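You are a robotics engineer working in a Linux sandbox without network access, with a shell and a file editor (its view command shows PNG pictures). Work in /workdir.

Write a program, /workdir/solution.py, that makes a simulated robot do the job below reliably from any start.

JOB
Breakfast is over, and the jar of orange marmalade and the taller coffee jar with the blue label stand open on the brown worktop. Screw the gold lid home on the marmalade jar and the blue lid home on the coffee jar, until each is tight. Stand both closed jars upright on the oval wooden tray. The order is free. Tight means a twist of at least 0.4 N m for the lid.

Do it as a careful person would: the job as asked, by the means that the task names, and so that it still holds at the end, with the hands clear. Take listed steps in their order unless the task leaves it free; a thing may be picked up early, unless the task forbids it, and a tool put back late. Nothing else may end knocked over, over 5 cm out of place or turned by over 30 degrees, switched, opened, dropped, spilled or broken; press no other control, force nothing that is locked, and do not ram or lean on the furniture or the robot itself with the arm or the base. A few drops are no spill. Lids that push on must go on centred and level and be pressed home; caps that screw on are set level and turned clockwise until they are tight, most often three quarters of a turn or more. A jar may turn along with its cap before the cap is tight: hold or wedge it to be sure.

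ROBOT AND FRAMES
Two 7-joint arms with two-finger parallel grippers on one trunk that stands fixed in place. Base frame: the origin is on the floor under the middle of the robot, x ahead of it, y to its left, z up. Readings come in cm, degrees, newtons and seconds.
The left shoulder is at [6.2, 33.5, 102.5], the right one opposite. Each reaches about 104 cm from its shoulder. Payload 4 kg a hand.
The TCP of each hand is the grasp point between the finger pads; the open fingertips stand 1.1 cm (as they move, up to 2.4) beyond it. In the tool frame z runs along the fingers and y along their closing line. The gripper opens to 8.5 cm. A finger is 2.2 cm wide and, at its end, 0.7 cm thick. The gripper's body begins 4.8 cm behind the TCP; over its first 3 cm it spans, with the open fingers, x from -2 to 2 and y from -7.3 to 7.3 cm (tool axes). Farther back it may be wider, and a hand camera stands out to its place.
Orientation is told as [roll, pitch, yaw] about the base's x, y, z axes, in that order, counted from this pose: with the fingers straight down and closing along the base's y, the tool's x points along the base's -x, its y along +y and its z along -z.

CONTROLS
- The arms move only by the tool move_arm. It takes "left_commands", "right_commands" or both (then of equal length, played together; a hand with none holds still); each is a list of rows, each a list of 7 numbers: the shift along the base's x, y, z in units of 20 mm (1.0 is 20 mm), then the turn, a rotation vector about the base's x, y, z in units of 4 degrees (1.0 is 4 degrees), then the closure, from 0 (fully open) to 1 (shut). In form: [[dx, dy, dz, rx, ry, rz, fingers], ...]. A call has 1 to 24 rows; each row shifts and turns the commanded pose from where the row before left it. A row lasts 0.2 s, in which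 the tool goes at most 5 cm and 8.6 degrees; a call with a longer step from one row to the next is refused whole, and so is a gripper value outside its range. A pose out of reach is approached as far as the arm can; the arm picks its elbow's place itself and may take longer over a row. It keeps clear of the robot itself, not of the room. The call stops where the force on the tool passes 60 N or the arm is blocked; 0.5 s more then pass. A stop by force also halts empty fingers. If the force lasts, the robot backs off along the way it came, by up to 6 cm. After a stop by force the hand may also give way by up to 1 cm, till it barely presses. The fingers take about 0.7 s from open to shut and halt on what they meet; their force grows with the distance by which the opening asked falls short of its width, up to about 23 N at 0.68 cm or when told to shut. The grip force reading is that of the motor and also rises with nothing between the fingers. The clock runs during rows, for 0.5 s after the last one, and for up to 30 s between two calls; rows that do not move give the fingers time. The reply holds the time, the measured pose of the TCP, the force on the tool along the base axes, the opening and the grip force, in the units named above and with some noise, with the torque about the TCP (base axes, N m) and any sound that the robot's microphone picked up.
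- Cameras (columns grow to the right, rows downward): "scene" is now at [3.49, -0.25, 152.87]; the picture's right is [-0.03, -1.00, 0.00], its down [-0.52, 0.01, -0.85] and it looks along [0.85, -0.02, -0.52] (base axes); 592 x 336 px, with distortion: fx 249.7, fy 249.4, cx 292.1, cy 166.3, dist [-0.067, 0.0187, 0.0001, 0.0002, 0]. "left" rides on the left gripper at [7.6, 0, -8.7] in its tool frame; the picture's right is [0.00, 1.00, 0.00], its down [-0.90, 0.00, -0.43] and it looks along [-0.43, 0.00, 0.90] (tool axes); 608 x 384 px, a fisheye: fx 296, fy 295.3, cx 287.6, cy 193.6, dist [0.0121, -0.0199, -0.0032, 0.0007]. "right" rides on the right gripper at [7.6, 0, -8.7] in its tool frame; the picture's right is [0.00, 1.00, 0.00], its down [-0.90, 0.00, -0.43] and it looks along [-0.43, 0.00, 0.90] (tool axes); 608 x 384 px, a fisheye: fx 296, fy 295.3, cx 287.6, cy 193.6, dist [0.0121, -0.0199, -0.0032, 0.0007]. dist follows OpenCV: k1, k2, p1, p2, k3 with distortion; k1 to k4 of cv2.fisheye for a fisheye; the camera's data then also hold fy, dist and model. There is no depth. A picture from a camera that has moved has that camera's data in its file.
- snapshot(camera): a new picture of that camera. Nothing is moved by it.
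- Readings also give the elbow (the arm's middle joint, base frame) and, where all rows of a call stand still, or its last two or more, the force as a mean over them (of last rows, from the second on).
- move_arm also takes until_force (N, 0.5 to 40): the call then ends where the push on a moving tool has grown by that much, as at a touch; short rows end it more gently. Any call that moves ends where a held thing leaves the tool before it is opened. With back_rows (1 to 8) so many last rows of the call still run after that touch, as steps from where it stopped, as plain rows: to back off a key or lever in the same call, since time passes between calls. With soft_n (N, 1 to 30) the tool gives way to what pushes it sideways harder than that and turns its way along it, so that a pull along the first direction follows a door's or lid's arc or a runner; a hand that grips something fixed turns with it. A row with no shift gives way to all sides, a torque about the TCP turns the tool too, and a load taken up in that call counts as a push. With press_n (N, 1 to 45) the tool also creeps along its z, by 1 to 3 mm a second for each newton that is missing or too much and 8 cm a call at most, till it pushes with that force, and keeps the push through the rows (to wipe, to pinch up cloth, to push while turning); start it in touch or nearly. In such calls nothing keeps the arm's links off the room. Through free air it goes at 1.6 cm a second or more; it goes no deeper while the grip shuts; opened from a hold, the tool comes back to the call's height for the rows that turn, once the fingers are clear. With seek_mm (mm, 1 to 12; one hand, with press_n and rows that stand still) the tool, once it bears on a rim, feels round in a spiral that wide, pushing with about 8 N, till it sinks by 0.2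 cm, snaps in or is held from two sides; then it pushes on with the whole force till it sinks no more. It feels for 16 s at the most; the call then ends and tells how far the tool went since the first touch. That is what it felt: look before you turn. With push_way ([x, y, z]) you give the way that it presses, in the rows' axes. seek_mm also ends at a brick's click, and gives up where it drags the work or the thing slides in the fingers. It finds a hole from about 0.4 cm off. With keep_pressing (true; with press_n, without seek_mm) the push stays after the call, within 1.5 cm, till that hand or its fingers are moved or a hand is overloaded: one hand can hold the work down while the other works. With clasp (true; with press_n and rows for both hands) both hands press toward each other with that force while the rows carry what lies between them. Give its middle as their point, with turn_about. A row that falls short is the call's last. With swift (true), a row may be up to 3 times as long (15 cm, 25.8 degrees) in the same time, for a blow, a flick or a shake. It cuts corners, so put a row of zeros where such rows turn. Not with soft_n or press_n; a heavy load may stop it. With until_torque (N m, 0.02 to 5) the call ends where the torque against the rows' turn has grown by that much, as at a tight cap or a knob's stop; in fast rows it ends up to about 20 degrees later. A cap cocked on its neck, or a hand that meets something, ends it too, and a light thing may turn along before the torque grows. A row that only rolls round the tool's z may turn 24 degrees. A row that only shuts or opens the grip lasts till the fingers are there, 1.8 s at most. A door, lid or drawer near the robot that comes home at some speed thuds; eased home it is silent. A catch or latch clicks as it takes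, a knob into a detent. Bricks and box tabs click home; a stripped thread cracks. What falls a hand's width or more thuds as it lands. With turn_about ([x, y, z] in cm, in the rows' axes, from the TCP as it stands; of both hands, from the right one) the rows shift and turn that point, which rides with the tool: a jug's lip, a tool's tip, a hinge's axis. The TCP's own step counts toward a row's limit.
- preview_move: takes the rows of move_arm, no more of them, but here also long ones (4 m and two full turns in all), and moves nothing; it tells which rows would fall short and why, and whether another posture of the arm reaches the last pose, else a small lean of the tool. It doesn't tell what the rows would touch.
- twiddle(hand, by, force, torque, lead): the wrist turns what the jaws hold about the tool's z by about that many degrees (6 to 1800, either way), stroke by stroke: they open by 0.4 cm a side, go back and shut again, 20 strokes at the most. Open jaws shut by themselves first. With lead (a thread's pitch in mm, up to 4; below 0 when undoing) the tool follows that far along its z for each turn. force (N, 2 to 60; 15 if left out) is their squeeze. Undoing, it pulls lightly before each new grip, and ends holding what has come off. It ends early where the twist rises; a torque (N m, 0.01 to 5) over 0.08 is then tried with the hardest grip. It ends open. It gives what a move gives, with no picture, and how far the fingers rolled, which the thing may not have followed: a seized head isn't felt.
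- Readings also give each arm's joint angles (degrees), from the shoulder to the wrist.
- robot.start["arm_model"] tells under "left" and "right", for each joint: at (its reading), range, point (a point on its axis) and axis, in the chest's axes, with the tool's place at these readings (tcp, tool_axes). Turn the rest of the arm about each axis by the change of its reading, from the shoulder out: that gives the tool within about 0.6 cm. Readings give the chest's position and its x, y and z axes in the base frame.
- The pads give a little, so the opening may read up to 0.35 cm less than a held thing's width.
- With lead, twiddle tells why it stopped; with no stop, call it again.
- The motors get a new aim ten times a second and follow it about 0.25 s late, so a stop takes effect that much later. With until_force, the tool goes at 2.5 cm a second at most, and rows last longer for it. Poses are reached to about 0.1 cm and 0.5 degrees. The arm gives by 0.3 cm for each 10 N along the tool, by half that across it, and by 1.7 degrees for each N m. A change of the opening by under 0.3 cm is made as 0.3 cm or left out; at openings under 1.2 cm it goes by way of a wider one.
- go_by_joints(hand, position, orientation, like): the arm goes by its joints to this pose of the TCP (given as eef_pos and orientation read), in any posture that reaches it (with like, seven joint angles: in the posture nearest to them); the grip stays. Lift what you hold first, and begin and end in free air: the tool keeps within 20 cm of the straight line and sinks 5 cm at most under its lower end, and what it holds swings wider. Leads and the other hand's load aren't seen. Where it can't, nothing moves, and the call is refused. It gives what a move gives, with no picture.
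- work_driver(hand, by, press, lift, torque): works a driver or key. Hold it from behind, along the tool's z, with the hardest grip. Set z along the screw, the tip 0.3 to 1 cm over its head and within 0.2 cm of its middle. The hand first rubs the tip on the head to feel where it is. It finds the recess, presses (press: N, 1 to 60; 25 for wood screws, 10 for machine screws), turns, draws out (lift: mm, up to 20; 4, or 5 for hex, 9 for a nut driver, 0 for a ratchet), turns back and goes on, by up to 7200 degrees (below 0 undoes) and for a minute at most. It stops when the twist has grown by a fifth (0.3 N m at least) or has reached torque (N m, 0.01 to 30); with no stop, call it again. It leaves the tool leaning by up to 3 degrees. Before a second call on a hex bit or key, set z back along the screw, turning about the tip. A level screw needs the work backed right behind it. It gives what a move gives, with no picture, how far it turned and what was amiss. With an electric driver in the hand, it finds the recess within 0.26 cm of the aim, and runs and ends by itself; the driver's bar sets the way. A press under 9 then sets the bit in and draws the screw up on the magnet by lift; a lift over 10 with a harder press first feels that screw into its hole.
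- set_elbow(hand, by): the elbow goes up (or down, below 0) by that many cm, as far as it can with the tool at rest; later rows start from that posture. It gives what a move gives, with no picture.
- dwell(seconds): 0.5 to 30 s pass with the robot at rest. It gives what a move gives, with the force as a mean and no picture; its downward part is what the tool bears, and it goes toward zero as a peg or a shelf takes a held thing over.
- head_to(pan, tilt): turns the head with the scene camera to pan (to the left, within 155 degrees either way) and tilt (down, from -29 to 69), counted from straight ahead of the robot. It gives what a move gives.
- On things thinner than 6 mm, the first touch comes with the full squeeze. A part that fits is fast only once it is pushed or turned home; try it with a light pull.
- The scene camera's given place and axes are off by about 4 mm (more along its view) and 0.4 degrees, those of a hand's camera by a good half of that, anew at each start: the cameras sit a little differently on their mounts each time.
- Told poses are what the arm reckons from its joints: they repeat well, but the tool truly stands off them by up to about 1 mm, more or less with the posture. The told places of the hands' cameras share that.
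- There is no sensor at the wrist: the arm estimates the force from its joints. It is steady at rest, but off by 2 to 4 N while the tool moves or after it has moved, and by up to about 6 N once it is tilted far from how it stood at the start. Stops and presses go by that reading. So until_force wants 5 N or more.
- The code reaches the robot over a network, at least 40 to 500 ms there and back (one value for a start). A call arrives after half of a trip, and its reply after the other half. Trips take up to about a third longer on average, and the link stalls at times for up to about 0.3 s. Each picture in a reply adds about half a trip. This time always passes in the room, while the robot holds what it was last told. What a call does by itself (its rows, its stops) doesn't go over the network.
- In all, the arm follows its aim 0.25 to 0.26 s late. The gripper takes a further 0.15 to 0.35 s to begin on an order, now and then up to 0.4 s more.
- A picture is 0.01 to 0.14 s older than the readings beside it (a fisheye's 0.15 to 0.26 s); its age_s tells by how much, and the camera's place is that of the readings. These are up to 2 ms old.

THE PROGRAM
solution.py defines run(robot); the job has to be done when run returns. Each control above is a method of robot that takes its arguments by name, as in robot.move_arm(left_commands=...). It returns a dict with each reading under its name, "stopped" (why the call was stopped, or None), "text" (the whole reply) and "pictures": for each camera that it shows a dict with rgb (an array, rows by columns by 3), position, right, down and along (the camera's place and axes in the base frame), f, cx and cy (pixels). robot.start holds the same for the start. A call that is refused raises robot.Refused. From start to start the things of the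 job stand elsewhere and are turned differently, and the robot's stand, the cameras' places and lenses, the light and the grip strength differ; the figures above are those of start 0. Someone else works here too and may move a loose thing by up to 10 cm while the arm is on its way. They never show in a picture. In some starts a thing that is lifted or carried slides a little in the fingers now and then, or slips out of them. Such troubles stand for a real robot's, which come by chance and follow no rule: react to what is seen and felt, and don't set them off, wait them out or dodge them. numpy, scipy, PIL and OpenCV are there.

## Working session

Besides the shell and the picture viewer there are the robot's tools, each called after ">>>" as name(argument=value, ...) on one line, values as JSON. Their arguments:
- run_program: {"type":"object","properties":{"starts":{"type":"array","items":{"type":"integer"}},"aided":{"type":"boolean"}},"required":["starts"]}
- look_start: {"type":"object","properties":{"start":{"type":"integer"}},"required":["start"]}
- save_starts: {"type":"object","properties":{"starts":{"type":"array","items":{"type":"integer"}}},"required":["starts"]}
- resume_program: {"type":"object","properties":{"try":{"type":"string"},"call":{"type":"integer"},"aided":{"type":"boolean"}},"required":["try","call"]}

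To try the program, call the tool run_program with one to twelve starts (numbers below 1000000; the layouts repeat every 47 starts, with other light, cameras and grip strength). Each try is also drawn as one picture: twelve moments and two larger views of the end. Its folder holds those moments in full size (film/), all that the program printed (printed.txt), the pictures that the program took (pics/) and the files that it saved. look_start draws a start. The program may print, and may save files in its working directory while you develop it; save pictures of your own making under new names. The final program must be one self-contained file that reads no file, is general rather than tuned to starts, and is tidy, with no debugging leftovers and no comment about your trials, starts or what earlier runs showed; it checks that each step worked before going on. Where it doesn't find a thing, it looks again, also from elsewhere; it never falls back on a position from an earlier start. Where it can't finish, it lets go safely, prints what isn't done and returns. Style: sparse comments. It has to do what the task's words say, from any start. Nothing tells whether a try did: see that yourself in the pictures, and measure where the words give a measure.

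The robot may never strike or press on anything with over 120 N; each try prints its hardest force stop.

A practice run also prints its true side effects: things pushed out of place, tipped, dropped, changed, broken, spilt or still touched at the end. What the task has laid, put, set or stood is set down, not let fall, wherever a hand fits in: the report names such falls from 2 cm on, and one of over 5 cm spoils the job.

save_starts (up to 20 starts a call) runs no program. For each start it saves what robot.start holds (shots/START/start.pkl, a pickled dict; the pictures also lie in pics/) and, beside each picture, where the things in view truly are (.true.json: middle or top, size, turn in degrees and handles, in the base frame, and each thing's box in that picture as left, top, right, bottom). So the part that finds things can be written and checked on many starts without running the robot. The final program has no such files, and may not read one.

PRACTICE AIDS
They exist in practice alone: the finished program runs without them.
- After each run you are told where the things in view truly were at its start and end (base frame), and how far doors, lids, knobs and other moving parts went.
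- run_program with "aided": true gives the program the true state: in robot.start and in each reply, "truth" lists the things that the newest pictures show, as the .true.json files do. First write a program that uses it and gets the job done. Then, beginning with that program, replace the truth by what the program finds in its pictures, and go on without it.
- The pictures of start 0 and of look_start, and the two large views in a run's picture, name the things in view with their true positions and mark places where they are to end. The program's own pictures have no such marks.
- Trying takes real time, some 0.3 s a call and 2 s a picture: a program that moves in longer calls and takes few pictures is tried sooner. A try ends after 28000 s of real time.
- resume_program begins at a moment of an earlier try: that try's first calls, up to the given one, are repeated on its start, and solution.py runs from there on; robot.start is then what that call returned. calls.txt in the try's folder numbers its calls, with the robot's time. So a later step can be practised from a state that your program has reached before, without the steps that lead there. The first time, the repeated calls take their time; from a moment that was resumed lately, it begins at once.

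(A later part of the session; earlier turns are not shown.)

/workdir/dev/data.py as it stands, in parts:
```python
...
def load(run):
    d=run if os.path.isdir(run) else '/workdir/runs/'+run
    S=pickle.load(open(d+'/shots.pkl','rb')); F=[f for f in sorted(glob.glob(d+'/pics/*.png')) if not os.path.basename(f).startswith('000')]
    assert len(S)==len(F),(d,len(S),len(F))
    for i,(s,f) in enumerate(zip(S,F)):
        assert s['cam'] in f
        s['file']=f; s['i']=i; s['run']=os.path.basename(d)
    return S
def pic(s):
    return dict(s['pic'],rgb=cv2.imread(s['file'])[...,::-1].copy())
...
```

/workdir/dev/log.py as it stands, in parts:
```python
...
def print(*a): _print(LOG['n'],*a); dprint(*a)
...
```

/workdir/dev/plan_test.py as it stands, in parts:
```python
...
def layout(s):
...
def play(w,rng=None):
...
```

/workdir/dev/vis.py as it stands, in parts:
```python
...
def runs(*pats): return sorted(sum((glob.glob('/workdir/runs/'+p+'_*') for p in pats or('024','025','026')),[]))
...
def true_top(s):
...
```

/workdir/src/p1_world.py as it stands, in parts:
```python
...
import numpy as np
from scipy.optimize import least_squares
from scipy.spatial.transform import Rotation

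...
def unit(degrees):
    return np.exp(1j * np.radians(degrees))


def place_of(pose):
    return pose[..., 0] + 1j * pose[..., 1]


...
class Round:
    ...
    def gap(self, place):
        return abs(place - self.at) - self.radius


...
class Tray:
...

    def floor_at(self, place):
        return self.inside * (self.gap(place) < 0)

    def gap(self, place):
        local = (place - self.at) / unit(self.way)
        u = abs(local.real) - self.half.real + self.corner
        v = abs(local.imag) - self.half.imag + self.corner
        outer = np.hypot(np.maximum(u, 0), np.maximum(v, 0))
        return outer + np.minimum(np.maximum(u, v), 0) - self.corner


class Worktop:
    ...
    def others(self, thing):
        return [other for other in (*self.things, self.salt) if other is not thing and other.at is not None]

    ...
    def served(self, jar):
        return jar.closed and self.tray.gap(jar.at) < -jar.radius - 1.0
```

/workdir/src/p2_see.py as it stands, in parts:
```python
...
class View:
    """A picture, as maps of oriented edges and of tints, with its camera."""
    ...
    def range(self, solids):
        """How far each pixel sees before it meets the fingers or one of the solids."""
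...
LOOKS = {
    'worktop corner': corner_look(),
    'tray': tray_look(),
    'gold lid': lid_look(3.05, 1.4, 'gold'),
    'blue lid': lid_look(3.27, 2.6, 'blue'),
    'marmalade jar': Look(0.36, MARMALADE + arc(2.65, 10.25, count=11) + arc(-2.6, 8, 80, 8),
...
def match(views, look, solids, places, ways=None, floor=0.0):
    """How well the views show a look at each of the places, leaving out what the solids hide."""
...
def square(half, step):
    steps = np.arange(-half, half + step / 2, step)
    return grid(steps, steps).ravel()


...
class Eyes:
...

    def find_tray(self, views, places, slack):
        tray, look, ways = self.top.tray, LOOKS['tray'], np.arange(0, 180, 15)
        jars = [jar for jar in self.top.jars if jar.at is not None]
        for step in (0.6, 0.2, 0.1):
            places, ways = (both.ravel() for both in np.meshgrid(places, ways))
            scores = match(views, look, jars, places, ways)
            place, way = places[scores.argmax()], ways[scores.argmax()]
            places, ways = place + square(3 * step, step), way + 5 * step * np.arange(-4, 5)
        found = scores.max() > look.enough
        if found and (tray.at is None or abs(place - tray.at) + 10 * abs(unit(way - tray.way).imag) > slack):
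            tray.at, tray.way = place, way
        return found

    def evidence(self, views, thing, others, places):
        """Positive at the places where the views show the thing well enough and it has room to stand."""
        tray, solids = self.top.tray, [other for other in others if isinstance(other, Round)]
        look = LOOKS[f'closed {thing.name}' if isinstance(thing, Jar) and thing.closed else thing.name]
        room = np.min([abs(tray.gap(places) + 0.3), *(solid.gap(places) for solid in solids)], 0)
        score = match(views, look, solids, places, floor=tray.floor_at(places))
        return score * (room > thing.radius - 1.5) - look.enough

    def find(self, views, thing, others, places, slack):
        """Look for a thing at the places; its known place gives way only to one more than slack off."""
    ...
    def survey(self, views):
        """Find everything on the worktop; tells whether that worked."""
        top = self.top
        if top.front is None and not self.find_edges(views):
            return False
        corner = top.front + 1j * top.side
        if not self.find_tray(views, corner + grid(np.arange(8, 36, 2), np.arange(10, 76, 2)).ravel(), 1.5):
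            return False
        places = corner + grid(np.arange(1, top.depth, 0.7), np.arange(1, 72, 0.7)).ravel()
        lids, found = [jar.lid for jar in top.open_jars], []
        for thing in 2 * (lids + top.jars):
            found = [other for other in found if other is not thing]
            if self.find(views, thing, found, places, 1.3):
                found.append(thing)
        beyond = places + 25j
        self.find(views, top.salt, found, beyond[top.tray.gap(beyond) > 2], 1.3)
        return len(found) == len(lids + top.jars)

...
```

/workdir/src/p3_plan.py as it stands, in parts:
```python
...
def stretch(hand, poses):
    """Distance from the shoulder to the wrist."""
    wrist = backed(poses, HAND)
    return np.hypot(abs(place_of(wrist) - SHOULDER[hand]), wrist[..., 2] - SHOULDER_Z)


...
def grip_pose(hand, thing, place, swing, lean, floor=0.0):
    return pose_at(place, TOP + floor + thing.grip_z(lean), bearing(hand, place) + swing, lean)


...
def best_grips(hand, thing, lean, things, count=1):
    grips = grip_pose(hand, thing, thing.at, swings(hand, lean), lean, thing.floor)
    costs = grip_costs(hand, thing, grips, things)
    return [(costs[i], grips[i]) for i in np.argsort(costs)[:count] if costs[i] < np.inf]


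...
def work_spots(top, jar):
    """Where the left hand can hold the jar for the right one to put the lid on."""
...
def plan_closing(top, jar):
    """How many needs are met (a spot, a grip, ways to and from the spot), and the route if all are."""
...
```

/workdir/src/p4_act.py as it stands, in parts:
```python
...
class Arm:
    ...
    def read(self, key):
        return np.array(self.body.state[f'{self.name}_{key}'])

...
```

```bash
cd /workdir; sed -n 28,50p src/p4_act.py; cat dev/log.py dev/log2.py dev/build.sh dev/vis.py dev/data.py
```

```text
    def read(self, key):
        return np.array(self.body.state[f'{self.name}_{key}'])

    @property
    def axes(self):
        return Rotation.from_euler('xyz', self.read('orientation'), degrees=True).as_matrix() * [-1, 1, -1]

    @property
    def pose(self):
        position, (_, y, z) = self.read('eef_pos'), self.axes.T
        expected = bearing(self.name, place_of(position)) + self.mirror * self.read('joint angles')[6]
        heading = expected + np.degrees(np.angle(1j * place_of(y) / unit(expected)))
        lean = np.degrees(np.arctan2((place_of(z) / unit(heading)).real, -z[2]))
        return np.array([*position, heading, lean])

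    def rows(self, poses, step, turn=7.0, start=None):
        last, axes, rows = self.pose, self.axes, []
        if start is None and self.goal is not None and np.linalg.norm((self.goal - last)[:3]) > 0.2:
            start = self.goal
        if start is not None:
            last, axes = start, tool_axes(start)
        for pose in poses:

# ---- dev logging
import pickle, sys, inspect
LOG={'known':{},'shots':[],'n':0}
_f=open('log.txt','w')
_print=print
def dprint(*a): _print(*a,file=_f,flush=True)
def print(*a): _print(LOG['n'],*a); dprint(*a)
def _name(t):
    n=t['name']
    if n=='lid' and 'size' in t: return 'blue lid' if t['size'][2]>2 else 'gold lid'
    return {'orange marmalade jar':'marmalade jar','coffee jar':'coffee jar','oval wooden tray':'tray','salt shaker':'salt'}.get(n)
_call=Body.call
def _logged(s,control,**k):
    o=_call(s,control,**k); LOG['n']+=1; st=s.state
    stack=[f.function for f in inspect.stack()[1:9] if f.function not in('play','_logged','work','run','take','<listcomp>','next_step','<module>','_run_code','_run_module_as_main','main')]
    tag='<'.join(stack[:3])
    for t in o.get('truth') or []:
        n=_name(t)
        if n and 'size' in t:
            old=LOG['known'].get(n); LOG['known'][n]=t
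            if old and (np.linalg.norm(np.subtract(old['centre'],t['centre']))>.25 or abs(old['tilt']-t['tilt'])>1 or ('tighten' in tag and old['yaw']!=t['yaw'])): dprint(f'        * {n} {old["centre"]} -> {t["centre"]} tilt {t["tilt"]} yaw {t["yaw"]}')
    if control=='snapshot':
        c=k['camera']; pic=o['pictures'][c]; top=LOG['job'].top
        LOG['shots'].append({'n':LOG['n'],'cam':c,'tag':tag,'pic':{a:b for a,b in pic.items() if a!='rgb'},'truth':{_name(t):t for t in o.get('truth') or [] if _name(t) and 'size' in t},'known':dict(LOG['known']),
            'state':{a:b for a,b in st.items() if a not in('pictures','text','truth','arm_model')},'closed':[j.closed for j in top.jars],'at':{t.name:t.at for t in top.things}})
        pickle.dump(LOG['shots'],open('shots.pkl','wb'))
        dprint(f"{LOG['n']:3d} {st['time']:6.1f} snap {c} {tag}")
    else:
        h='left' if 'left_commands' in k or k.get('hand')=='left' else 'right'
        a=getattr(LOG['job'],h); f=lambda v,d=1:' '.join(f'{x:.{d}f}' for x in v)
        ex=[l for l in o['text'].split('\n') if l.strip() and not any(l.startswith(x) for x in('time','left_','right_','chest','head pan','truth')) and 'joints allow' not in l]
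        dprint(f"{LOG['n']:3d} {st['time']:6.1f} {h[0].upper()} {control[:7]} {tag} | {f(a.pose[:3],2)} {f(a.pose[3:])} F {f(st[h+'_contact_force'])} Tz {st['right_torque'][2]} {st['left_torque'][2]} w {st[h+'_grip_width']} {st[h+'_grip_force']} q {f(st[h+'_joint angles'],0)} E {f(st[h+'_elbow'],0)}", *[e[:90] for e in ex])
    return o
Body.call=_logged
_init=Job.__init__
def _init2(s,robot): LOG['job']=s; _init(s,robot)
Job.__init__=_init2

# ---- dev logging of the eyes
def _err(t,p):
    k=LOG['known'].get('salt' if t.name.startswith('salt') else t.name)
    return f'{p:.2f}'+(f' err {p-complex(*k["centre"][:2]):.2f}' if k else '')
_sv,_aim,_cen,_pin,_ps=Eyes.survey,Eyes.aim,Eyes.centre,Job.pinpoint,plan_step
def _ev(s,views,t):
    return s.evidence(views,t,s.top.others(t),t.at+square(.8,.2)).max() if t is not s.top.tray else t.way
def _sv2(s,views):
    r=_sv(s,views); dprint('  SURVEY',r,len(views),s.top.front,s.top.side)
    for t in (*s.top.things,s.top.salt):
        if t.at is not None: dprint('    SEEN',t.name,_err(t,t.at),f'ev {_ev(s,views,t):.2f}')
    return r
def _aim2(s,views,t):
    dprint('    AIMEV',t.name,f'{_ev(s,views,t):.2f} {_ev(s,views[-1:],t):.2f}'); p=_aim(s,views,t); dprint('    AIM',t.name,_err(t,p),f'shift {abs(p-t.at):.2f}'); return p
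def _pin2(s,t):
    was=t.at; _pin(s,t); dprint('    PIN',t.name,_err(t,t.at),f'shift {abs(was-t.at):.2f}')
def plan_step(top):
    r=_ps(top); dprint('  PLAN',r[0],r[1].name,np.round(r[2][0],1),np.round(r[2][-1],1),r[3]); return r
Eyes.survey,Eyes.aim,Job.pinpoint=_sv2,_aim2,_pin2
cd /workdir; cat src/p1_world.py src/p2_see.py src/p3_plan.py src/p4_act.py $@ > solution.py; python -c "import ast;ast.parse(open('solution.py').read())"
import sys,glob,time; sys.path.insert(0,'/workdir/dev')
from data import *
exec(open('/workdir/src/p1_world.py').read()); exec(open('/workdir/src/p2_see.py').read()); exec(open('/workdir/src/p3_plan.py').read())
def runs(*pats): return sorted(sum((glob.glob('/workdir/runs/'+p+'_*') for p in pats or('024','025','026')),[]))
def groups(S):
    G=[]
    for s in S:
        t=s['tag'].split('<')[0]
        if t=='survey' and s['cam']!='scene' and G and G[-1][0]['tag'].startswith('survey'): G[-1].append(s)
        elif t=='survey' or t=='watch' and s['cam']!='scene' or t not in('watch','aim'): G.append([s])
        else: G[-1].append(s)
    return G
def true_top(s):
    top=Worktop(); k=s['known']
    for j,c in zip(top.jars,s['closed']): j.closed=c
    for t in top.things:
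        if t.name in k:
            t.at=complex(*k[t.name]['centre'][:2])
            if t is top.tray: t.way=k[t.name]['yaw']+90
            else: t.floor=k[t.name]['foot_top_z'][0]-TOP
    if 'salt' in k: top.salt.at=complex(*k['salt']['centre'][:2])
    return top
def look_of(top,t):
    return LOOKS['closed '*getattr(t,'closed',False)+t.name]
def crop(s,top,t,at=None,half=9,size=260,tint=True):
    v=View(pic(s)); L=look_of(top,t); at=t.at if at is None else at; o=np.exp(1j*np.angle(v.at-at)); fl=getattr(t,'floor',0)
    if t is top.tray: o=unit(t.way); half=20
    px=v.project(at+o*L.edges[0],TOP+fl+L.edges[1].real); c=v.project(np.array(at),TOP+t.top/2)
    d=np.hypot(abs(v.at-at),v.z-TOP-t.top/2); k=size/2/(half*v.camera['f']/d)
    M=np.array([[k,0,size/2-k*c.real],[0,k,size/2-k*c.imag]]); im=cv2.warpAffine(pic(s)['rgb'],M,(size,size),flags=cv2.INTER_CUBIC)
    for q in (px-c)*k+size/2*(1+1j): cv2.circle(im,(int(q.real),int(q.imag)),1,(0,255,0),-1)
    out=[(im,f"{s['run'][:3]}_{s['run'][9:]} {s['n']} {s['cam']}")]
    if tint: out.append((cv2.warpAffine((v.tint(L.tint)*255).astype('u1'),M,(size,size)),''))
    return out
def group(run,n): return [g for g in groups(load(run)) if g[0]['n']==n][0]
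def centre_shots(r):
    out=[]; S=[s for s in load(r) if s['tag'].startswith('centre')]
    for a,b in zip(S[::2],S[1::2]):
        top=true_top(b); p=place_of(a['pic']['position']); t=min((t for t in top.things[1:] if t.at is not None),key=lambda t:abs(t.at-p)); out.append((top,t,a,b))
    return out
import glob,pickle,cv2,numpy as np,os
def load(run):
    d=run if os.path.isdir(run) else '/workdir/runs/'+run
    S=pickle.load(open(d+'/shots.pkl','rb')); F=[f for f in sorted(glob.glob(d+'/pics/*.png')) if not os.path.basename(f).startswith('000')]
    assert len(S)==len(F),(d,len(S),len(F))
    for i,(s,f) in enumerate(zip(S,F)):
        assert s['cam'] in f
        s['file']=f; s['i']=i; s['run']=os.path.basename(d)
    return S
def pic(s):
    return dict(s['pic'],rgb=cv2.imread(s['file'])[...,::-1].copy())
def sheet(ims,cols,sc=1,out='/workdir/dev/m.png',size=None):
    L=[]
    for im,t in ims:
        w,h=size or (608,384)
        im=cv2.resize(np.ascontiguousarray(im),(int(w*sc),int(h*sc)),interpolation=cv2.INTER_CUBIC if w*sc>=im.shape[1] else cv2.INTER_AREA)
        if im.ndim==2: im=np.dstack([im]*3)
        cv2.putText(im,t,(3,13),0,.45,(0,0,0),3); cv2.putText(im,t,(3,13),0,.45,(255,255,0)); L.append(im)
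    while len(L)%cols: L.append(L[0]*0)
    cv2.imwrite(out,np.vstack([np.hstack(L[r:r+cols]) for r in range(0,len(L),cols)])[...,::-1])
if __name__=='__main__':
    import sys
    S=load(sys.argv[1]); N=[int(a) for a in sys.argv[4:]]
    sheet([(pic(s)['rgb'],f"{s['n']} {s['cam']} {s['tag']}") for s in S if s['n'] in N],int(sys.argv[2]),float(sys.argv[3]))
```

```bash
cd /workdir; for s in 50 75; do echo "== $s"; cat runs/027_start$s/printed.txt | head -20; grep -E "^(SURVEY|SEEN|AIM|PIN|PLAN|Setback)" runs/027_start$s/log.txt | cut -c1-220; done
```

```text
== 50
148 Setback: the tray has moved.
238 The gold lid is tight; the marmalade jar stands on the tray.
238 The blue lid is tight; the coffee jar stands on the tray.
Setback: the tray has moved.
== 75
44 Setback: the tray has moved.
144 Setback: there is no room to go on.
265 The gold lid is tight; the marmalade jar stands on the tray.
265 The blue lid is tight; the coffee jar stands on the tray.
Setback: the tray has moved.
Setback: there is no room to go on.
```

```bash
cd /workdir; for s in 50 75; do echo "== $s"; grep -E "(SURVEY|SEEN|AIM|PIN|PLAN|Setback)" runs/027_start$s/log.txt | cut -c1-200; done
```

```text
== 50
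  SURVEY True 5 48.666666666666664 -32.166666666666664
    SEEN tray 73.47+13.23j err -0.33+0.13j ev 178.00
    SEEN marmalade jar 82.16-9.00j err -0.14+0.10j ev 0.43
    SEEN coffee jar 67.52-9.82j err -0.08+0.08j ev 0.20
    SEEN gold lid 58.01-6.20j err 0.01-0.20j ev 0.55
    SEEN blue lid 57.13-18.86j err 0.13+0.14j ev 1.03
    SEEN salt shaker 68.62+41.08j err -0.38-0.02j ev 0.37
  PLAN right gold lid [ 58.   -6.2  87.  117.8   0. ] [54.2  5.3 87.  24.   0. ] False
    AIMEV gold lid 0.79 0.54
    AIM gold lid 58.14-6.20j err 0.14-0.20j shift 0.13
  SURVEY True 3 48.666666666666664 -32.166666666666664
    SEEN tray 73.47+13.23j err -0.33+0.13j ev 178.00
    SEEN marmalade jar 82.16-9.00j err -0.14+0.10j ev 0.33
    SEEN coffee jar 67.52-9.82j err -0.08+0.08j ev 0.13
    SEEN gold lid 54.18+5.39j err -0.22-0.11j ev 0.27
    SEEN blue lid 57.13-18.86j err 0.13+0.14j ev 0.80
    SEEN salt shaker 68.62+41.08j err -0.38-0.02j ev 0.22
  PLAN left marmalade jar [ 82.2  -9.   90.5 -61.2  72. ] [ 54.8  -7.2  90.5 -23.9  72. ] True
    AIMEV marmalade jar 0.30 0.17
    AIM marmalade jar 82.36-9.13j err 0.06-0.03j shift 0.24
    PIN marmalade jar 54.71-7.24j err 0.01+0.06j shift 0.04
    PIN gold lid 54.41+5.53j err 0.01+0.03j shift 0.27
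    AIMEV gold lid 0.43 0.30
    AIM gold lid 54.11+5.36j err -0.29-0.14j shift 0.34
  SURVEY True 3 48.666666666666664 -32.166666666666664
    SEEN tray 73.47+13.23j err -0.33+0.13j ev 178.00
    SEEN marmalade jar 54.71-7.24j err 0.01+0.06j ev 0.15
    SEEN coffee jar 67.52-9.82j err -0.08+0.08j ev 0.12
    SEEN blue lid 57.13-18.86j err 0.13+0.14j ev 0.79
    SEEN salt shaker 68.62+41.08j err -0.38-0.02j ev 0.22
  PLAN left marmalade jar [ 54.7  -7.2  90.5 -56.   72. ] [ 79.5  13.2  91.1 -15.5  72. ] False
    AIMEV marmalade jar 0.35 0.19
    AIM marmalade jar 54.75-7.24j err 0.05+0.06j shift 0.03
  SURVEY True 3 48.666666666666664 -32.166666666666664
    SEEN tray 73.47+13.23j err -0.33+0.13j ev 178.00
    SEEN marmalade jar 79.49+13.27j err -0.11+0.07j ev 0.13
    SEEN coffee jar 67.52-9.82j err -0.08+0.08j ev 0.13
    SEEN blue lid 57.13-18.86j err 0.13+0.14j ev 0.79
    SEEN salt shaker 68.62+41.08j err -0.38-0.02j ev 0.16
  PLAN left coffee jar [ 67.5  -9.8  91.2 -35.2  77. ] [ 63.2  -7.2  91.2 -35.5  77. ] True
    AIMEV coffee jar 0.27 0.17
    AIM coffee jar 67.78-9.92j err 0.18-0.02j shift 0.28
Setback: the tray has moved.
  SURVEY True 5 48.666666666666664 -32.166666666666664
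    SEEN tray 74.07+13.43j err 0.27+0.33j ev 2.00
    SEEN marmalade jar 79.49+13.27j err -0.11+0.07j ev 0.21
    SEEN coffee jar 63.27-7.14j err 0.07-0.04j ev 0.19
    SEEN blue lid 57.13-18.86j err 0.13+0.14j ev 1.04
    SEEN salt shaker 68.62+41.08j err -0.38-0.02j ev 0.31
  PLAN left coffee jar [ 63.3  -7.1  91.2 -35.5  77. ] [ 63.3  -7.1  91.2 -35.5  77. ] True
    AIMEV coffee jar 0.24 0.16
    AIM coffee jar 63.37-7.14j err 0.17-0.04j shift 0.10
    PIN coffee jar 63.17-7.09j err -0.03+0.01j shift 0.21
    PIN blue lid 56.96-19.00j err -0.04-0.00j shift 0.22
    AIMEV blue lid 0.86 0.60
    AIM blue lid 56.99-18.67j err -0.01+0.33j shift 0.33
  SURVEY True 3 48.666666666666664 -32.166666666666664
    SEEN tray 74.07+13.43j err 0.27+0.33j ev 2.00
    SEEN marmalade jar 79.49+13.27j err -0.11+0.07j ev 0.11
    SEEN coffee jar 63.17-7.09j err -0.03+0.01j ev 0.27
    SEEN salt shaker 68.62+41.08j err -0.38-0.02j ev 0.18
  PLAN left coffee jar [ 63.2  -7.1  91.2 -35.5  77. ] [ 66.6  13.4  91.8 -34.4  77. ] False
    AIMEV coffee jar 0.30 0.06
    AIM coffee jar 63.07-6.89j err -0.13+0.21j shift 0.22
  SURVEY True 3 48.666666666666664 -32.166666666666664
    SEEN tray 74.07+13.43j err 0.27+0.33j ev 2.00
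    SEEN marmalade jar 79.49+13.27j err -0.11+0.07j ev 0.17
    SEEN coffee jar 66.63+13.48j err -0.07+0.08j ev 0.15
    SEEN salt shaker 68.62+41.08j err -0.38-0.02j ev 0.16
== 75
  SURVEY True 5 58.916666666666664 -32.333333333333336
    SEEN tray 80.92+17.87j err 0.02-0.13j ev -7.00
    SEEN marmalade jar 86.40-6.95j err 0.20+0.45j ev 0.30
    SEEN coffee jar 81.21-22.29j err 0.21+0.31j ev 0.27
    SEEN gold lid 68.14-5.67j err 0.14+0.33j ev 0.74
    SEEN blue lid 67.27-18.62j err 0.27+0.38j ev 0.94
    SEEN salt shaker 84.71+45.76j err -0.29-0.24j ev 0.27
  PLAN right gold lid [68.1 -5.7 87.  24.2  0. ] [68.4 -8.8 87.  51.6  0. ] False
    AIMEV gold lid 0.77 0.50
    AIM gold lid 67.98-5.97j err -0.02+0.03j shift 0.34
  SURVEY True 3 58.916666666666664 -32.333333333333336
    SEEN tray 80.92+17.87j err 0.02-0.13j ev -7.00
    SEEN marmalade jar 86.40-6.95j err 0.20+0.45j ev 0.26
    SEEN coffee jar 81.21-22.29j err 0.21+0.31j ev 0.23
    SEEN gold lid 68.41-8.80j err -0.09+0.00j ev 0.59
    SEEN blue lid 67.27-18.62j err 0.27+0.38j ev 0.76
    SEEN salt shaker 84.71+45.76j err -0.29-0.24j ev 0.06
  PLAN left marmalade jar [ 86.4  -7.   90.5 -26.8  72. ] [ 64.    0.2  90.5 -30.   72. ] True
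Setback: the tray has moved.
  SURVEY True 5 58.916666666666664 -32.333333333333336
    SEEN tray 80.92+17.87j err 0.02-0.13j ev -7.00
    SEEN marmalade jar 86.40-6.95j err 0.20+0.45j ev 0.33
    SEEN coffee jar 81.21-22.29j err 0.21+0.31j ev 0.28
    SEEN gold lid 68.41-8.80j err -0.09+0.00j ev 0.76
    SEEN blue lid 67.27-18.62j err 0.27+0.38j ev 0.94
    SEEN salt shaker 84.71+45.76j err -0.29-0.24j ev 0.30
  PLAN left marmalade jar [ 86.4  -7.   90.5 -26.8  72. ] [ 64.    0.2  90.5 -30.   72. ] True
    AIMEV marmalade jar 0.39 0.26
    AIM marmalade jar 86.50-6.98j err 0.30+0.42j shift 0.11
    PIN marmalade jar 64.04+0.04j err -0.06-0.06j shift 0.05
    PIN gold lid 68.39-8.84j err -0.11-0.04j shift 0.04
    AIMEV gold lid 0.81 0.53
    AIM gold lid 68.46-8.87j err -0.04-0.07j shift 0.07
  SURVEY True 3 58.916666666666664 -32.333333333333336
    SEEN tray 80.92+17.87j err 0.02-0.13j ev -7.00
    SEEN marmalade jar 64.04+0.04j err -0.06-0.06j ev 0.33
    SEEN coffee jar 81.21-22.29j err 0.21+0.31j ev 0.26
    SEEN blue lid 67.27-18.62j err 0.27+0.38j ev 0.81
    SEEN salt shaker 67.62+2.30j err -17.38-43.70j ev 0.29
  PLAN right blue lid [ 67.3 -18.6  87.4  28.7   0. ] [ 68.4 -12.8  87.4  63.4   0. ] False
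    AIMEV blue lid 0.87 0.60
    AIM blue lid 66.97-19.02j err -0.03-0.02j shift 0.50
  SURVEY True 3 58.916666666666664 -32.333333333333336
    SEEN tray 80.92+17.87j err 0.02-0.13j ev -7.00
    SEEN marmalade jar 64.04+0.04j err -0.06-0.06j ev 0.31
    SEEN coffee jar 81.21-22.29j err 0.21+0.31j ev 0.22
    SEEN blue lid 68.46-12.79j err -0.04+0.01j ev 0.84
    SEEN salt shaker 67.62+2.30j err -17.38-43.70j ev 0.23
Setback: there is no room to go on.
  SURVEY True 5 58.916666666666664 -32.333333333333336
    SEEN tray 80.92+17.87j err 0.02-0.13j ev -7.00
    SEEN marmalade jar 64.04+0.04j err -0.06-0.06j ev 0.42
    SEEN coffee jar 81.21-22.29j err 0.21+0.31j ev 0.29
    SEEN blue lid 68.46-12.79j err -0.04+0.01j ev 0.88
    SEEN salt shaker 84.65+45.70j err -0.35-0.30j ev 0.28
  PLAN left marmalade jar [ 64.    0.   90.5 -30.   72. ] [ 86.9  16.4  91.1 -12.   72. ] False
    AIMEV marmalade jar 0.44 0.27
    AIM marmalade jar 64.44+0.51j err 0.34+0.41j shift 0.61
  SURVEY True 3 58.916666666666664 -32.333333333333336
    SEEN tray 80.92+17.87j err 0.02-0.13j ev -7.00
    SEEN marmalade jar 87.02+16.44j err 0.02-0.06j ev 0.10
    SEEN coffee jar 81.21-22.29j err 0.21+0.31j ev 0.24
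    SEEN blue lid 68.46-12.79j err -0.04+0.01j ev 0.81
    SEEN salt shaker 84.65+45.70j err -0.35-0.30j ev 0.06
  PLAN left coffee jar [ 81.2 -22.3  91.2 -12.6  77. ] [ 67.9 -26.8  91.2 -28.4  77. ] True
    AIMEV coffee jar 0.22 0.15
    AIM coffee jar 81.37-22.33j err 0.37+0.27j shift 0.17
    PIN coffee jar 67.69-26.84j err -0.01-0.04j shift 0.25
    PIN blue lid 68.43-12.82j err -0.07-0.02j shift 0.05
    AIMEV blue lid 0.89 0.63
    AIM blue lid 68.46-12.76j err -0.04+0.04j shift 0.07
  SURVEY True 3 58.916666666666664 -32.333333333333336
    SEEN tray 80.92+17.87j err 0.02-0.03j ev -7.00
    SEEN marmalade jar 87.02+16.44j err 0.02+0.04j ev 0.10
    SEEN coffee jar 67.69-26.84j err -0.01-0.04j ev 0.27
    SEEN salt shaker 84.65+45.70j err -0.35-0.30j ev 0.04
  PLAN left coffee jar [ 67.7 -26.8  91.2 -44.5  77. ] [ 74.9  17.9  91.8 -12.8  77. ] False
    AIMEV coffee jar 0.34 0.15
    AIM coffee jar 68.29-26.77j err 0.59+0.03j shift 0.60
  SURVEY True 3 58.916666666666664 -32.333333333333336
    SEEN tray 80.92+17.87j err 0.02-0.03j ev -7.00
    SEEN marmalade jar 87.02+16.44j err 0.02+0.04j ev 0.13
    SEEN coffee jar 75.28+18.17j err 0.18-0.13j ev 0.41
    SEEN salt shaker 84.65+45.70j err -0.35-0.30j ev -0.03
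```

```bash
cd /workdir; cat > dev/v9.py <<'E'
from vis import *
import sys
def wgroups(S):
    G=[]
    for s in S:
        if s['tag'].startswith('watch'):
            if s['cam']=='scene' and (not G or len(G[-1])==3 or True): G.append([s])
            elif G: G[-1].append(s)
    return [g for g in G if len(g)==3]
if __name__=='__main__':
  for r in runs('027'):
    for g in wgroups(load(r)):
        top=true_top(g[0]); V=[View(pic(s)) for s in g]; tray=top.tray; at,way=tray.at,tray.way
        jars=[j for j in top.jars]
        P,W=(b.ravel() for b in np.meshgrid(at+square(1,.25),way+np.arange(-4,5,1.)))
        sc=match(V,LOOKS['tray'],jars,P,W)
        e=Eyes(None,top); f=e.find_tray(V,at+square(12,2),0)
        s2=match(V,LOOKS['tray'],jars,np.array([tray.at]),np.array([tray.way]))[0]
        print(r[-11:],g[0]['n'],g[0]['tag'],f'true {sc.max():.2f} found {f} {s2:.2f} d {tray.at-at:.1f} dw {(tray.way-way+90)%180-90:.1f}')
E
cd dev; python v9.py
```

```text
027_start48 14 watch<approach<carry true 1.23 found True 1.23 d -0.2+0.2j dw -1.0
027_start48 18 watch<approach<carry true 1.05 found True 1.06 d -0.2+0.4j dw 1.0
027_start48 26 watch<carry<hold true 1.18 found True 1.18 d 0.6+0.4j dw 0.0
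027_start48 43 watch<approach<close true 1.05 found True 1.05 d 0.6+0.4j dw 1.0
027_start48 47 watch<approach<close true 1.03 found True 1.03 d 0.4+0.4j dw 1.0
027_start48 91 watch<approach<carry true 1.18 found True 1.18 d 0.6+0.4j dw 2.0
027_start48 95 watch<approach<carry true 1.28 found True 1.28 d 0.6+0.4j dw 1.0
027_start48 103 watch<carry true 1.24 found True 1.25 d -0.2+0.4j dw 1.0
027_start48 116 watch<approach<carry true 0.83 found True 0.83 d 0.0+0.2j dw -2.0
027_start48 120 watch<approach<carry true 0.96 found True 0.96 d 0.8+0.6j dw 1.0
027_start48 128 watch<carry<hold true 1.08 found True 1.07 d 0.8+1.8j dw -9.0
027_start48 145 watch<approach<close true 1.05 found True 1.04 d 0.2+0.6j dw 2.0
027_start48 149 watch<approach<close true 0.73 found False 0.54 d 0.0+0.0j dw 0.0
027_start48 179 watch<approach<carry true 1.13 found True 1.13 d 0.0+0.4j dw 0.0
027_start48 183 watch<approach<carry true 1.44 found True 1.45 d 0.6+0.6j dw 1.0
027_start48 191 watch<carry true 1.01 found True 1.01 d 0.0+0.2j dw 1.0
027_start50 14 watch<approach<carry true 1.43 found True 1.43 d 0.2-0.2j dw -1.0
027_start50 18 watch<approach<carry true 1.33 found True 1.29 d 1.8+0.0j dw 3.0
027_start50 26 watch<carry true 0.93 found True 0.93 d 0.0-0.4j dw 3.0
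027_start50 39 watch<approach<carry true 1.25 found True 1.20 d 0.4+0.2j dw 4.0
027_start50 43 watch<approach<carry true 1.12 found True 1.08 d 0.4+0.0j dw 5.0
027_start50 51 watch<carry<hold true 1.09 found True 1.10 d -0.4+0.2j dw 1.0
027_start50 68 watch<approach<close true 0.78 found False 0.68 d 0.0+0.0j dw 0.0
027_start50 72 watch<approach<close true 0.58 found False 0.48 d 0.0+0.0j dw 0.0
027_start50 107 watch<approach<carry true 1.07 found True 1.04 d -0.2+0.2j dw -2.0
027_start50 111 watch<approach<carry true 1.29 found True 1.29 d -0.2+0.2j dw 2.0
027_start50 119 watch<carry true 1.07 found True 1.06 d -0.4+0.0j dw -5.0
027_start50 132 watch<approach<carry true 1.01 found True 1.00 d -0.2+0.4j dw 2.0
027_start50 136 watch<approach<carry true 1.09 found True 1.09 d -0.2+0.2j dw 2.0
027_start50 143 watch<carry<hold true 0.90 found True 0.94 d 0.4+1.4j dw -10.0
027_start50 162 watch<approach<hold true 1.13 found True 1.12 d -0.2+0.2j dw 3.0
027_start50 166 watch<approach<hold true 1.31 found True 1.33 d 0.2+0.2j dw 5.0
027_start50 182 watch<approach<close true 0.81 found True 0.81 d 0.4+0.2j dw 4.0
027_start50 186 watch<approach<close true 0.54 found False 0.45 d 0.0+0.0j dw 0.0
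027_start50 215 watch<approach<carry true 1.14 found True 1.13 d -0.2+0.2j dw 3.0
027_start50 219 watch<approach<carry true 1.32 found True 1.34 d 0.0+0.0j dw 5.0
027_start50 227 watch<carry true 1.00 found True 1.01 d 0.6-0.4j dw -4.0
027_start55 14 watch<approach<carry true 0.93 found True 0.94 d -0.4-0.4j dw 1.0
027_start55 18 watch<approach<carry true 1.10 found True 1.10 d -0.2-0.4j dw 4.0
027_start55 26 watch<carry<hold true 1.18 found True 1.19 d -0.4-0.4j dw 1.0
027_start55 43 watch<approach<close true 1.11 found True 1.13 d -0.4-0.2j dw -1.0
027_start55 47 watch<approach<close true 1.04 found True 1.05 d -0.4+0.0j dw 0.0
027_start55 75 watch<approach<carry true 1.23 found True 1.24 d -0.4-0.4j dw 1.0
027_start55 79 watch<approach<carry true 1.33 found True 1.34 d -0.4-0.4j dw 1.0
027_start55 87 watch<carry true 1.11 found True 1.12 d -0.4-0.2j dw 1.0
027_start55 102 watch<approach<carry true 1.32 found True 1.32 d -0.4+0.0j dw 1.0
027_start55 106 watch<approach<carry true 1.35 found True 1.36 d -0.4+0.0j dw 2.0
027_start55 114 watch<carry true 1.24 found True 1.24 d -0.4-0.2j dw 1.0
027_start55 128 watch<approach<carry true 0.93 found True 0.93 d -0.6-0.2j dw 1.0
027_start55 132 watch<approach<carry true 0.72 found False 0.66 d 0.0+0.0j dw 0.0
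027_start55 140 watch<carry<hold true 1.21 found True 1.22 d -0.4-0.4j dw 4.0
027_start55 157 watch<approach<close true 1.12 found True 1.13 d -0.4+0.0j dw 1.0
027_start55 161 watch<approach<close true 0.80 found True 0.84 d 0.8-0.2j dw 6.0
027_start55 192 watch<approach<carry true 1.21 found True 1.20 d -0.4-0.2j dw 2.0
027_start55 196 watch<approach<carry true 1.41 found True 1.42 d -0.4-0.4j dw 2.0
027_start55 204 watch<carry true 1.02 found True 1.02 d -0.4-0.2j dw 1.0
027_start75 14 watch<approach<carry true 1.55 found True 1.58 d 0.0+0.2j dw 7.0
027_start75 18 watch<approach<carry true 1.57 found True 1.60 d 0.0+0.2j dw 7.0
027_start75 25 watch<carry true 1.58 found True 1.61 d 0.0+0.2j dw 7.0
027_start75 38 watch<approach<carry true 0.91 found True 0.91 d -0.4-0.4j dw 2.0
027_start75 42 watch<approach<carry true 1.02 found True 1.02 d 0.2+0.2j dw 1.0
027_start75 59 watch<approach<carry true 0.91 found True 0.91 d -0.4-0.4j dw 2.0
027_start75 63 watch<approach<carry true 1.01 found True 1.02 d 0.4+0.4j dw 0.0
027_start75 71 watch<carry<hold true 1.41 found True 1.41 d 0.0+0.0j dw -3.0
027_start75 88 watch<approach<close true 1.26 found True 1.26 d 0.8+0.0j dw 4.0
027_start75 92 watch<approach<close true 1.07 found True 1.09 d 0.8+0.0j dw 6.0
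027_start75 121 watch<approach<carry true 1.58 found True 1.60 d -0.2+0.0j dw 5.0
027_start75 125 watch<approach<carry true 1.57 found True 1.59 d 0.0+0.2j dw 5.0
027_start75 132 watch<carry true 1.57 found True 1.60 d 0.0+0.0j dw 6.0
027_start75 155 watch<approach<carry true 1.27 found True 1.26 d 0.4+0.2j dw -1.0
027_start75 159 watch<approach<carry true 1.66 found True 1.66 d 0.0+0.0j dw 2.0
027_start75 167 watch<carry true 1.17 found True 1.17 d -0.4-0.4j dw -2.0
027_start75 181 watch<approach<carry true 1.17 found True 1.17 d -0.2-0.2j dw 1.0
027_start75 185 watch<approach<carry true 1.57 found True 1.57 d 0.0-0.2j dw 2.0
027_start75 192 watch<carry<hold true 1.43 found True 1.43 d -0.2-0.2j dw 0.0
027_start75 209 watch<approach<close true 1.38 found True 1.39 d -0.2-0.6j dw 1.0
027_start75 213 watch<approach<close true 1.34 found True 1.34 d -0.2-0.6j dw 1.0
027_start75 242 watch<approach<carry true 1.11 found True 1.12 d -0.2-0.2j dw 0.0
027_start75 246 watch<approach<carry true 1.02 found True 1.02 d -0.2-0.2j dw 0.0
027_start75 254 watch<carry true 1.06 found True 1.04 d -0.2-0.2j dw 0.0
```

```bash
cd /workdir; python - <<'E'
import re
p='src/p2_see.py'; s=open(p).read()
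old=s[s.index("    def find_tray"):s.index("    def evidence")]
new='''    def find_tray(self, views, places, slack):
        tray, look, ways = self.top.tray, LOOKS['tray'], np.arange(0, 180, 15)
        jars = [jar for jar in self.top.jars if jar.at is not None]
        for step in (0.6, 0.2, 0.1):
            places, ways = (both.ravel() for both in np.meshgrid(places, ways))
            off = np.full(len(places), np.inf) if tray.at is None else tray.shift(places, ways)
            scores = match(views, look, jars, places, ways) + 0.15 * (off < 1.5)
            best = scores.argmax()
            place, way = places[best], ways[best]
            places, ways = place + square(3 * step, step), way + 5 * step * np.arange(-4, 5)
        if scores[best] > look.enough and off[best] > slack:
            tray.at, tray.way = place, way
        return scores[best] > look.enough

'''
s=s.replace(old,new)
s=s.replace('''        beyond = places + 25j
        self.find(views, top.salt, found, beyond[top.tray.gap(beyond) > 2], 1.3)
''','''        beyond = places + 52j
        self.find(views, top.salt, found, beyond[(top.tray.gap(beyond) > 2) & (beyond.imag < 70)], 1.3)
''')
open(p,'w').write(s)
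p='src/p1_world.py'; s=open(p).read()
s=s.replace('''    def floor_at(self, place):''','''    def shift(self, place, way):
        """How far its rim would move if it lay at that place and that way."""
        return abs(place - self.at) + (self.half.real - self.half.imag) * abs(unit(way - self.way).imag)

    def floor_at(self, place):''')
s=s.replace("from scipy.optimize import least_squares\n","")
open(p,'w').write(s)
E
cat > dev/v10.py <<'E'
from v9 import *
rng=np.random.default_rng(0); res=[]
for r in runs('027'):
    for g in wgroups(load(r)):
        top=true_top(g[0]); V=[View(pic(s)) for s in g]; tray=top.tray; at,way=tray.at,tray.way; e=Eyes(None,top); out=[]
        for d in (0.6,3,5,9):
            k=at+d*unit(rng.uniform(0,360)); tray.at,tray.way=k,way+rng.uniform(-6,6)
            e.find_tray(V,tray.at+square(12,2),2.5); out.append((tray.at!=k,abs(tray.at-at)))
        res.append(out)
res=np.array(res); print(res[:,:,0].mean(0)); 
for i in range(4): print(np.sort(res[res[:,i,0]>0,i,1])[-5:])
E
cd dev; time python v10.py
```

```text
[0.     0.8625 0.9375 0.9375]
[]
[0.88072041 0.88392845 0.98489633 1.00118007 1.85693914]
[0.90087536 0.91540141 0.92344639 1.4649699  1.58639908]
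[0.9136158  0.9213022  0.92975394 1.68398276 1.81680154]
real	0m48.529s
user	0m47.168s
sys	0m0.994s
```

```bash
cd /workdir; cat dev/plan_test.py; ls shots | head -60 | tr '\n' ' '
```

```text
import sys,json,time,numpy as np
exec(open('/workdir/src/p1_world.py').read()+open('/workdir/src/p3_plan.py').read())
STAND={0:(5,-5),2:(5,0),4:(0,-5),7:(0,0),8:(0,0),9:(0,0),11:(0,0),12:(0,-5),18:(0,0),19:(0,0),20:(0,-5),21:(0,-5),27:(0,0),33:(5,-5)}
def layout(s):
    th={}
    for c in ['scene','left','right']:
        for t in json.load(open(f'/workdir/shots/{s}/pics/000_{c}.true.json'))['things']:
            if 'size' in t: th[t['name']+(str(t['size'][2]) if t['name']=='lid' else '')]=t
    w=Worktop(); C=lambda n: complex(*th[n]['centre'][:2])
    off=C('lid2.6')-(67-19j) if 'lid2.6' in th else C('lid1.4')-(68-6j) if 'lid1.4' in th else complex(*STAND[s])
    w.jars[0].at=C('orange marmalade jar'); w.jars[1].at=C('coffee jar'); w.jars[0].lid.at=68-6j+off; w.jars[1].lid.at=67-19j+off
    w.tray.at=C('oval wooden tray'); w.tray.way=th['oval wooden tray']['yaw']+90
    w.front=59+off.real; w.side=-31.8+off.imag
    return w
def f(p): return f"({p[0]:.1f},{p[1]:.1f}|{p[3]:.0f})"
def play(w,rng=None):
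    log=[]; moved=rng is None
    for n in range(12):
        if not moved and rng.random()<.5:
            for _ in range(50):
                t=rng.choice([t for t in w.things if t is not w.tray and not(t in w.jars and w.served(t))]); p=t.at+rng.uniform(4,10)*unit(rng.uniform(0,360))
                if w.margin(p)>t.radius and min(o.gap(p) for o in w.others(t))>t.radius+1.5:
                    t.at=p; moved=True; log.append(f'MOVED {t.name} {p:.1f}'); break
        if all(w.served(j) for j in w.jars): return True,log
        try: h,t,r,c=plan_step(w)
        except Trouble: return False,log+['no room']
        t.at=place_of(r[-1]); t.floor=.6*(w.tray.gap(t.at)<0)
        if c: t.closed=True
        log.append(f"{'!'*w.cramped}{'CLOSE' if c else h[0]} {t.name[:4]} {f(r[0])}>{f(r[-1])}"+(f' l{r[0][4]:.0f}' if 0<r[0][4]<60 else ''))
    return False,log
if __name__=='__main__':
    seed=int(sys.argv[1]) if len(sys.argv)>1 else 0
    for s in range(37):
        t=time.time(); w=layout(s); ok,log=play(w,np.random.default_rng(seed*100+s) if seed else None)
        if not seed or not ok: print(s,ok,f'{time.time()-t:.1f}s',f'front {w.front:.0f} side {w.side:.0f}','; '.join(log),flush=True)
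0 1 10 11 12 13 14 15 16 17 18 19 2 20 21 22 23 24 25 26 27 28 29 3 30 31 32 33 34 35 36 4 5 6 7 8 9 
```

```bash
cd /workdir; python - <<'E'
p='dev/plan_test.py'; s=open(p).read()
s=s.replace("    w.front=59+off.real; w.side=-31.8+off.imag\n","    w.front=58.8+off.real; w.side=-32.2+off.imag\n    if 'salt shaker' in th: w.salt.at=C('salt shaker')\n")
s=s.replace("def play(w,rng=None):\n    log=[]; moved=rng is None\n","""def play(w,rng=None,mover=True):
    log=[]; moved=rng is None or not mover
    if rng is not None:
        for t in w.things: t.at+=complex(*rng.normal(0,.35,2))
        w.tray.way+=rng.normal(0,4); w.front+=rng.normal(0,.3); w.side+=rng.normal(0,.3)
""")
s=s.replace("t.at=place_of(r[-1]); t.floor","t.at=place_of(r[-1])+(complex(*rng.normal(0,.12,2)) if rng is not None else 0); t.floor")
s=s.replace("if seed else None)","if seed else None,seed>=10)")
s=s.replace("if not seed or not ok:","if not seed or not ok or len(log)>8 or time.time()-t>40:")
open(p,'w').write(s)
E
export OMP_NUM_THREADS=1 OPENBLAS_NUM_THREADS=1
(time python dev/plan_test.py 1; python dev/plan_test.py 2) > /tmp/pt1.txt 2>&1 &
(time python dev/plan_test.py 11; python dev/plan_test.py 12) > /tmp/pt2.txt 2>&1 ; wait; cat /tmp/pt1.txt /tmp/pt2.txt
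```

```text
2 True 7.4s front 63 side -32 r gold (73.0,-5.6|23)>(68.9,-6.8|23) l12; r blue (71.3,-18.3|-2)>(72.9,-12.8|-43); l marm (85.9,-10.2|-37)>(70.9,-24.8|-42); CLOSE marm (70.8,-24.7|-26)>(70.8,-24.7|-26); l marm (70.9,-24.7|-42)>(80.9,16.2|-13); r coff (90.4,-27.5|4)>(86.9,-0.8|22); l coff (87.0,-0.5|-15)>(84.9,-6.8|-27); CLOSE coff (84.9,-6.8|-27)>(68.9,-26.8|-44); l coff (68.6,-26.8|-44)>(70.4,11.7|-19)
26 True 6.8s front 63 side -32 r gold (73.4,-6.2|22)>(68.6,-6.5|23) l12; r blue (72.0,-18.9|28)>(70.6,-16.5|60); r marm (89.9,-6.7|18)>(84.6,-6.5|19); CLOSE marm (84.5,-6.7|-27)>(73.2,-25.9|-18); l marm (73.1,-25.9|-18)>(92.3,12.2|-14); r blue (70.4,-16.7|15)>(68.6,-6.5|23); r coff (98.3,-22.0|7)>(78.6,-16.5|13); CLOSE coff (78.7,-16.5|-3)>(69.6,-25.5|-43); l coff (69.7,-25.9|-43)>(80.3,15.2|-14)

real	1m43.546s
user	1m39.733s
sys	0m2.915s
0 True 8.2s front 64 side -37 MOVED coffee jar 89.3-30.8j; r blue (72.0,-24.1|-22)>(71.7,-19.5|57); r blue (71.7,-19.5|57)>(71.7,-31.5|2); CLOSE marm (86.7,-18.7|-33)>(69.3,-22.9|-34); l marm (69.3,-22.9|-42)>(89.8,8.3|-17); r blue (71.8,-31.4|2)>(69.7,-11.5|19); r coff (89.3,-30.8|2)>(73.7,-23.5|8); CLOSE coff (73.6,-23.5|-24)>(70.7,-28.0|-36); l coff (70.6,-27.9|-44)>(77.8,8.3|-19)
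2 True 7.6s front 64 side -32 MOVED coffee jar 89.6-23.4j; r gold (73.2,-5.2|31)>(69.3,-6.7|23) l12; r blue (72.4,-19.1|-3)>(71.3,-16.7|-46); r blue (71.6,-16.7|-46)>(71.3,-16.7|-46); CLOSE marm (85.1,-10.1|-29)>(72.4,-26.1|-26); l marm (72.3,-25.9|-26)>(83.3,-12.7|-31); l marm (83.3,-12.7|-31)>(83.9,17.3|-12); r coff (89.6,-23.4|7)>(85.3,-4.7|20); r coff (85.5,-4.5|20)>(89.3,-4.7|19); CLOSE coff (89.5,-4.8|-25)>(69.3,-26.7|-20); l coff (69.2,-26.6|-44)>(71.9,14.3|-16)
18 False 0.7s front 58 side -32 MOVED gold lid 71.6-3.3j; CLOSE coff (76.9,-21.4|-70)>(63.9,-6.9|-35); l coff (63.9,-6.9|-35)>(85.0,13.5|-14); no room
26 False 8.6s front 64 side -32 r gold (72.7,-5.6|23)>(71.0,-6.3|23) l12; r blue (72.4,-19.3|12)>(71.0,-16.3|60); r marm (89.6,-6.4|18)>(89.0,-10.3|16); MOVED gold lid 70.6+0.8j; r gold (70.6,0.8|36)>(69.0,-2.3|26) l12; l marm (89.0,-10.2|-28)>(83.0,-8.3|-29); l marm (83.1,-8.4|-29)>(83.0,-8.3|-29); l marm (83.0,-8.4|-29)>(83.0,-8.3|-29); CLOSE marm (83.0,-8.2|-28)>(70.6,-25.7|-35); r coff (98.9,-22.8|-25)>(81.0,-4.3|21); r marm (70.7,-25.7|-1)>(81.0,-24.3|7); r blue (70.9,-16.4|120)>(69.0,-8.3|157); CLOSE coff (80.9,-4.5|-35)>(70.0,-24.3|-34)
33 True 3.9s front 64 side -37 r gold (73.2,-11.0|19)>(69.6,-5.5|24); MOVED gold lid 68.3-1.7j; r blue (71.9,-24.6|8)>(71.6,-13.5|17); r coff (90.2,-22.5|7)>(73.6,-27.5|5); CLOSE coff (73.5,-27.5|-42)>(69.6,-29.5|-45); l coff (69.6,-29.4|-45)>(91.7,8.0|-17); r marm (100.6,-11.9|13)>(81.6,-11.5|16); CLOSE marm (81.5,-11.5|-31)>(71.2,-28.4|-44); l marm (71.0,-28.4|-44)>(79.7,5.0|-21)

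real	1m49.129s
user	1m44.057s
sys	0m3.931s
0 False 7.7s front 64 side -37 r blue (71.9,-23.5|-21)>(71.6,-19.7|57); r blue (71.7,-19.6|57)>(71.6,-27.7|5); MOVED gold lid 81.5-9.5j; r blue (71.9,-27.9|5)>(71.6,-11.7|18); r coff (93.6,-32.0|9)>(73.6,-25.7|7); CLOSE coff (73.3,-25.6|-41)>(70.6,-28.2|-44); l coff (70.3,-28.0|-44)>(87.3,7.7|-18); no room
2 True 6.4s front 64 side -32 MOVED marmalade jar 88.2-12.8j; r gold (72.9,-6.0|30)>(69.3,-7.0|23) l12; r blue (72.1,-18.6|13)>(75.3,-25.0|37); CLOSE marm (88.2,-12.8|-29)>(68.9,-18.4|-16); l marm (68.7,-18.4|-40)>(83.9,18.0|-11); r blue (75.1,-25.1|37)>(69.3,-7.0|38); r coff (90.8,-28.1|4)>(75.3,-21.0|10); CLOSE coff (75.1,-21.1|-30)>(70.3,-26.0|-43); l coff (70.1,-25.9|-43)>(71.9,12.0|-18)
Traceback (most recent call last):
  File "/workdir/dev/plan_test.py", line 38, in <module>
    t=time.time(); w=layout(s); ok,log=play(w,np.random.default_rng(seed*100+s) if seed else None,seed>=10)
                                       ~~~~^^^^^^^^^^^^^^^^^^^^^^^^^^^^^^^^^^^^^^^^^^^^^^^^^^^^^^^^^^^^^^^^
  File "/workdir/dev/plan_test.py", line 25, in play
    t=rng.choice([t for t in w.things if t is not w.tray and not(t in w.jars and w.served(t))]); p=t.at+rng.uniform(4,10)*unit(rng.uniform(0,360))
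  File "numpy/random/_generator.pyx", line 869, in numpy.random._generator.Generator.choice
ValueError: a cannot be empty unless no samples are taken
```

```bash
cd /workdir; python - <<'E'
p='dev/plan_test.py'; s=open(p).read()
s=s.replace("""    for n in range(12):
        if not moved""","""    for n in range(16):
        if all(w.served(j) for j in w.jars): return True,log
        if not moved""")
s=s.replace("return False,log+['no room']","return False,log+['no room',str({t.name:np.round(t.at,1) for t in w.things})]")
open(p,'w').write(s)
E
cat > dev/pt1.py <<'E'
from plan_test import *
for seed,s in ((11,18),(12,0)):
    w=layout(s); ok,log=play(w,np.random.default_rng(seed*100+s),True); print(ok,log[-1], w.front,w.side)
    for j in w.open_jars:
        print(j.name,plan_closing(w,j)[0],len(work_spots(w,j)))
        for t in (j,j.lid):
            for h in ('left','right'):
                print('  ',t.name,h,[(l,len(best_grips(h,t,l,w.others(t),9)),round(float(stretch(h,grip_pose(h,t,t.at,0,l))),1)) for l in t.leans])
E
cd dev; python pt1.py
```

```text
False {'tray': np.complex128(79+13.5j), 'marmalade jar': np.complex128(90-18.6j), 'coffee jar': np.complex128(85.1+13.3j), 'gold lid': np.complex128(71.6-3.3j)} 58.40226724423684 -31.937728702528386
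marmalade jar 1 0
   marmalade jar left [(72.0, 3, 69.3)]
   marmalade jar right [(72.0, 6, 55.8)]
   gold lid left [(0.0, 0, 76.6), (12.0, 2, 70.2), (24.0, 3, 63.8), (36.0, 3, 57.7)]
   gold lid right [(0.0, 0, 73.7), (12.0, 0, 67.3), (24.0, 0, 60.8), (36.0, 0, 54.7)]
False {'tray': np.complex128(84.3+7.7j), 'marmalade jar': np.complex128(86-18.6j), 'coffee jar': np.complex128(87.4+7.8j), 'gold lid': np.complex128(81.5-9.5j)} 64.05330559184743 -37.17639721878467
marmalade jar 1 0
   marmalade jar left [(72.0, 7, 65.9)]
   marmalade jar right [(72.0, 6, 51.8)]
   gold lid left [(0.0, 0, 88.1), (12.0, 0, 81.7), (24.0, 0, 75.3), (36.0, 4, 69.2)]
   gold lid right [(0.0, 0, 80.5), (12.0, 0, 74.1), (24.0, 0, 67.7), (36.0, 0, 61.6)]
```

```bash
cd /workdir; bash dev/build.sh dev/log.py dev/log2.py; wc -l solution.py
```

```text
1171 solution.py
```

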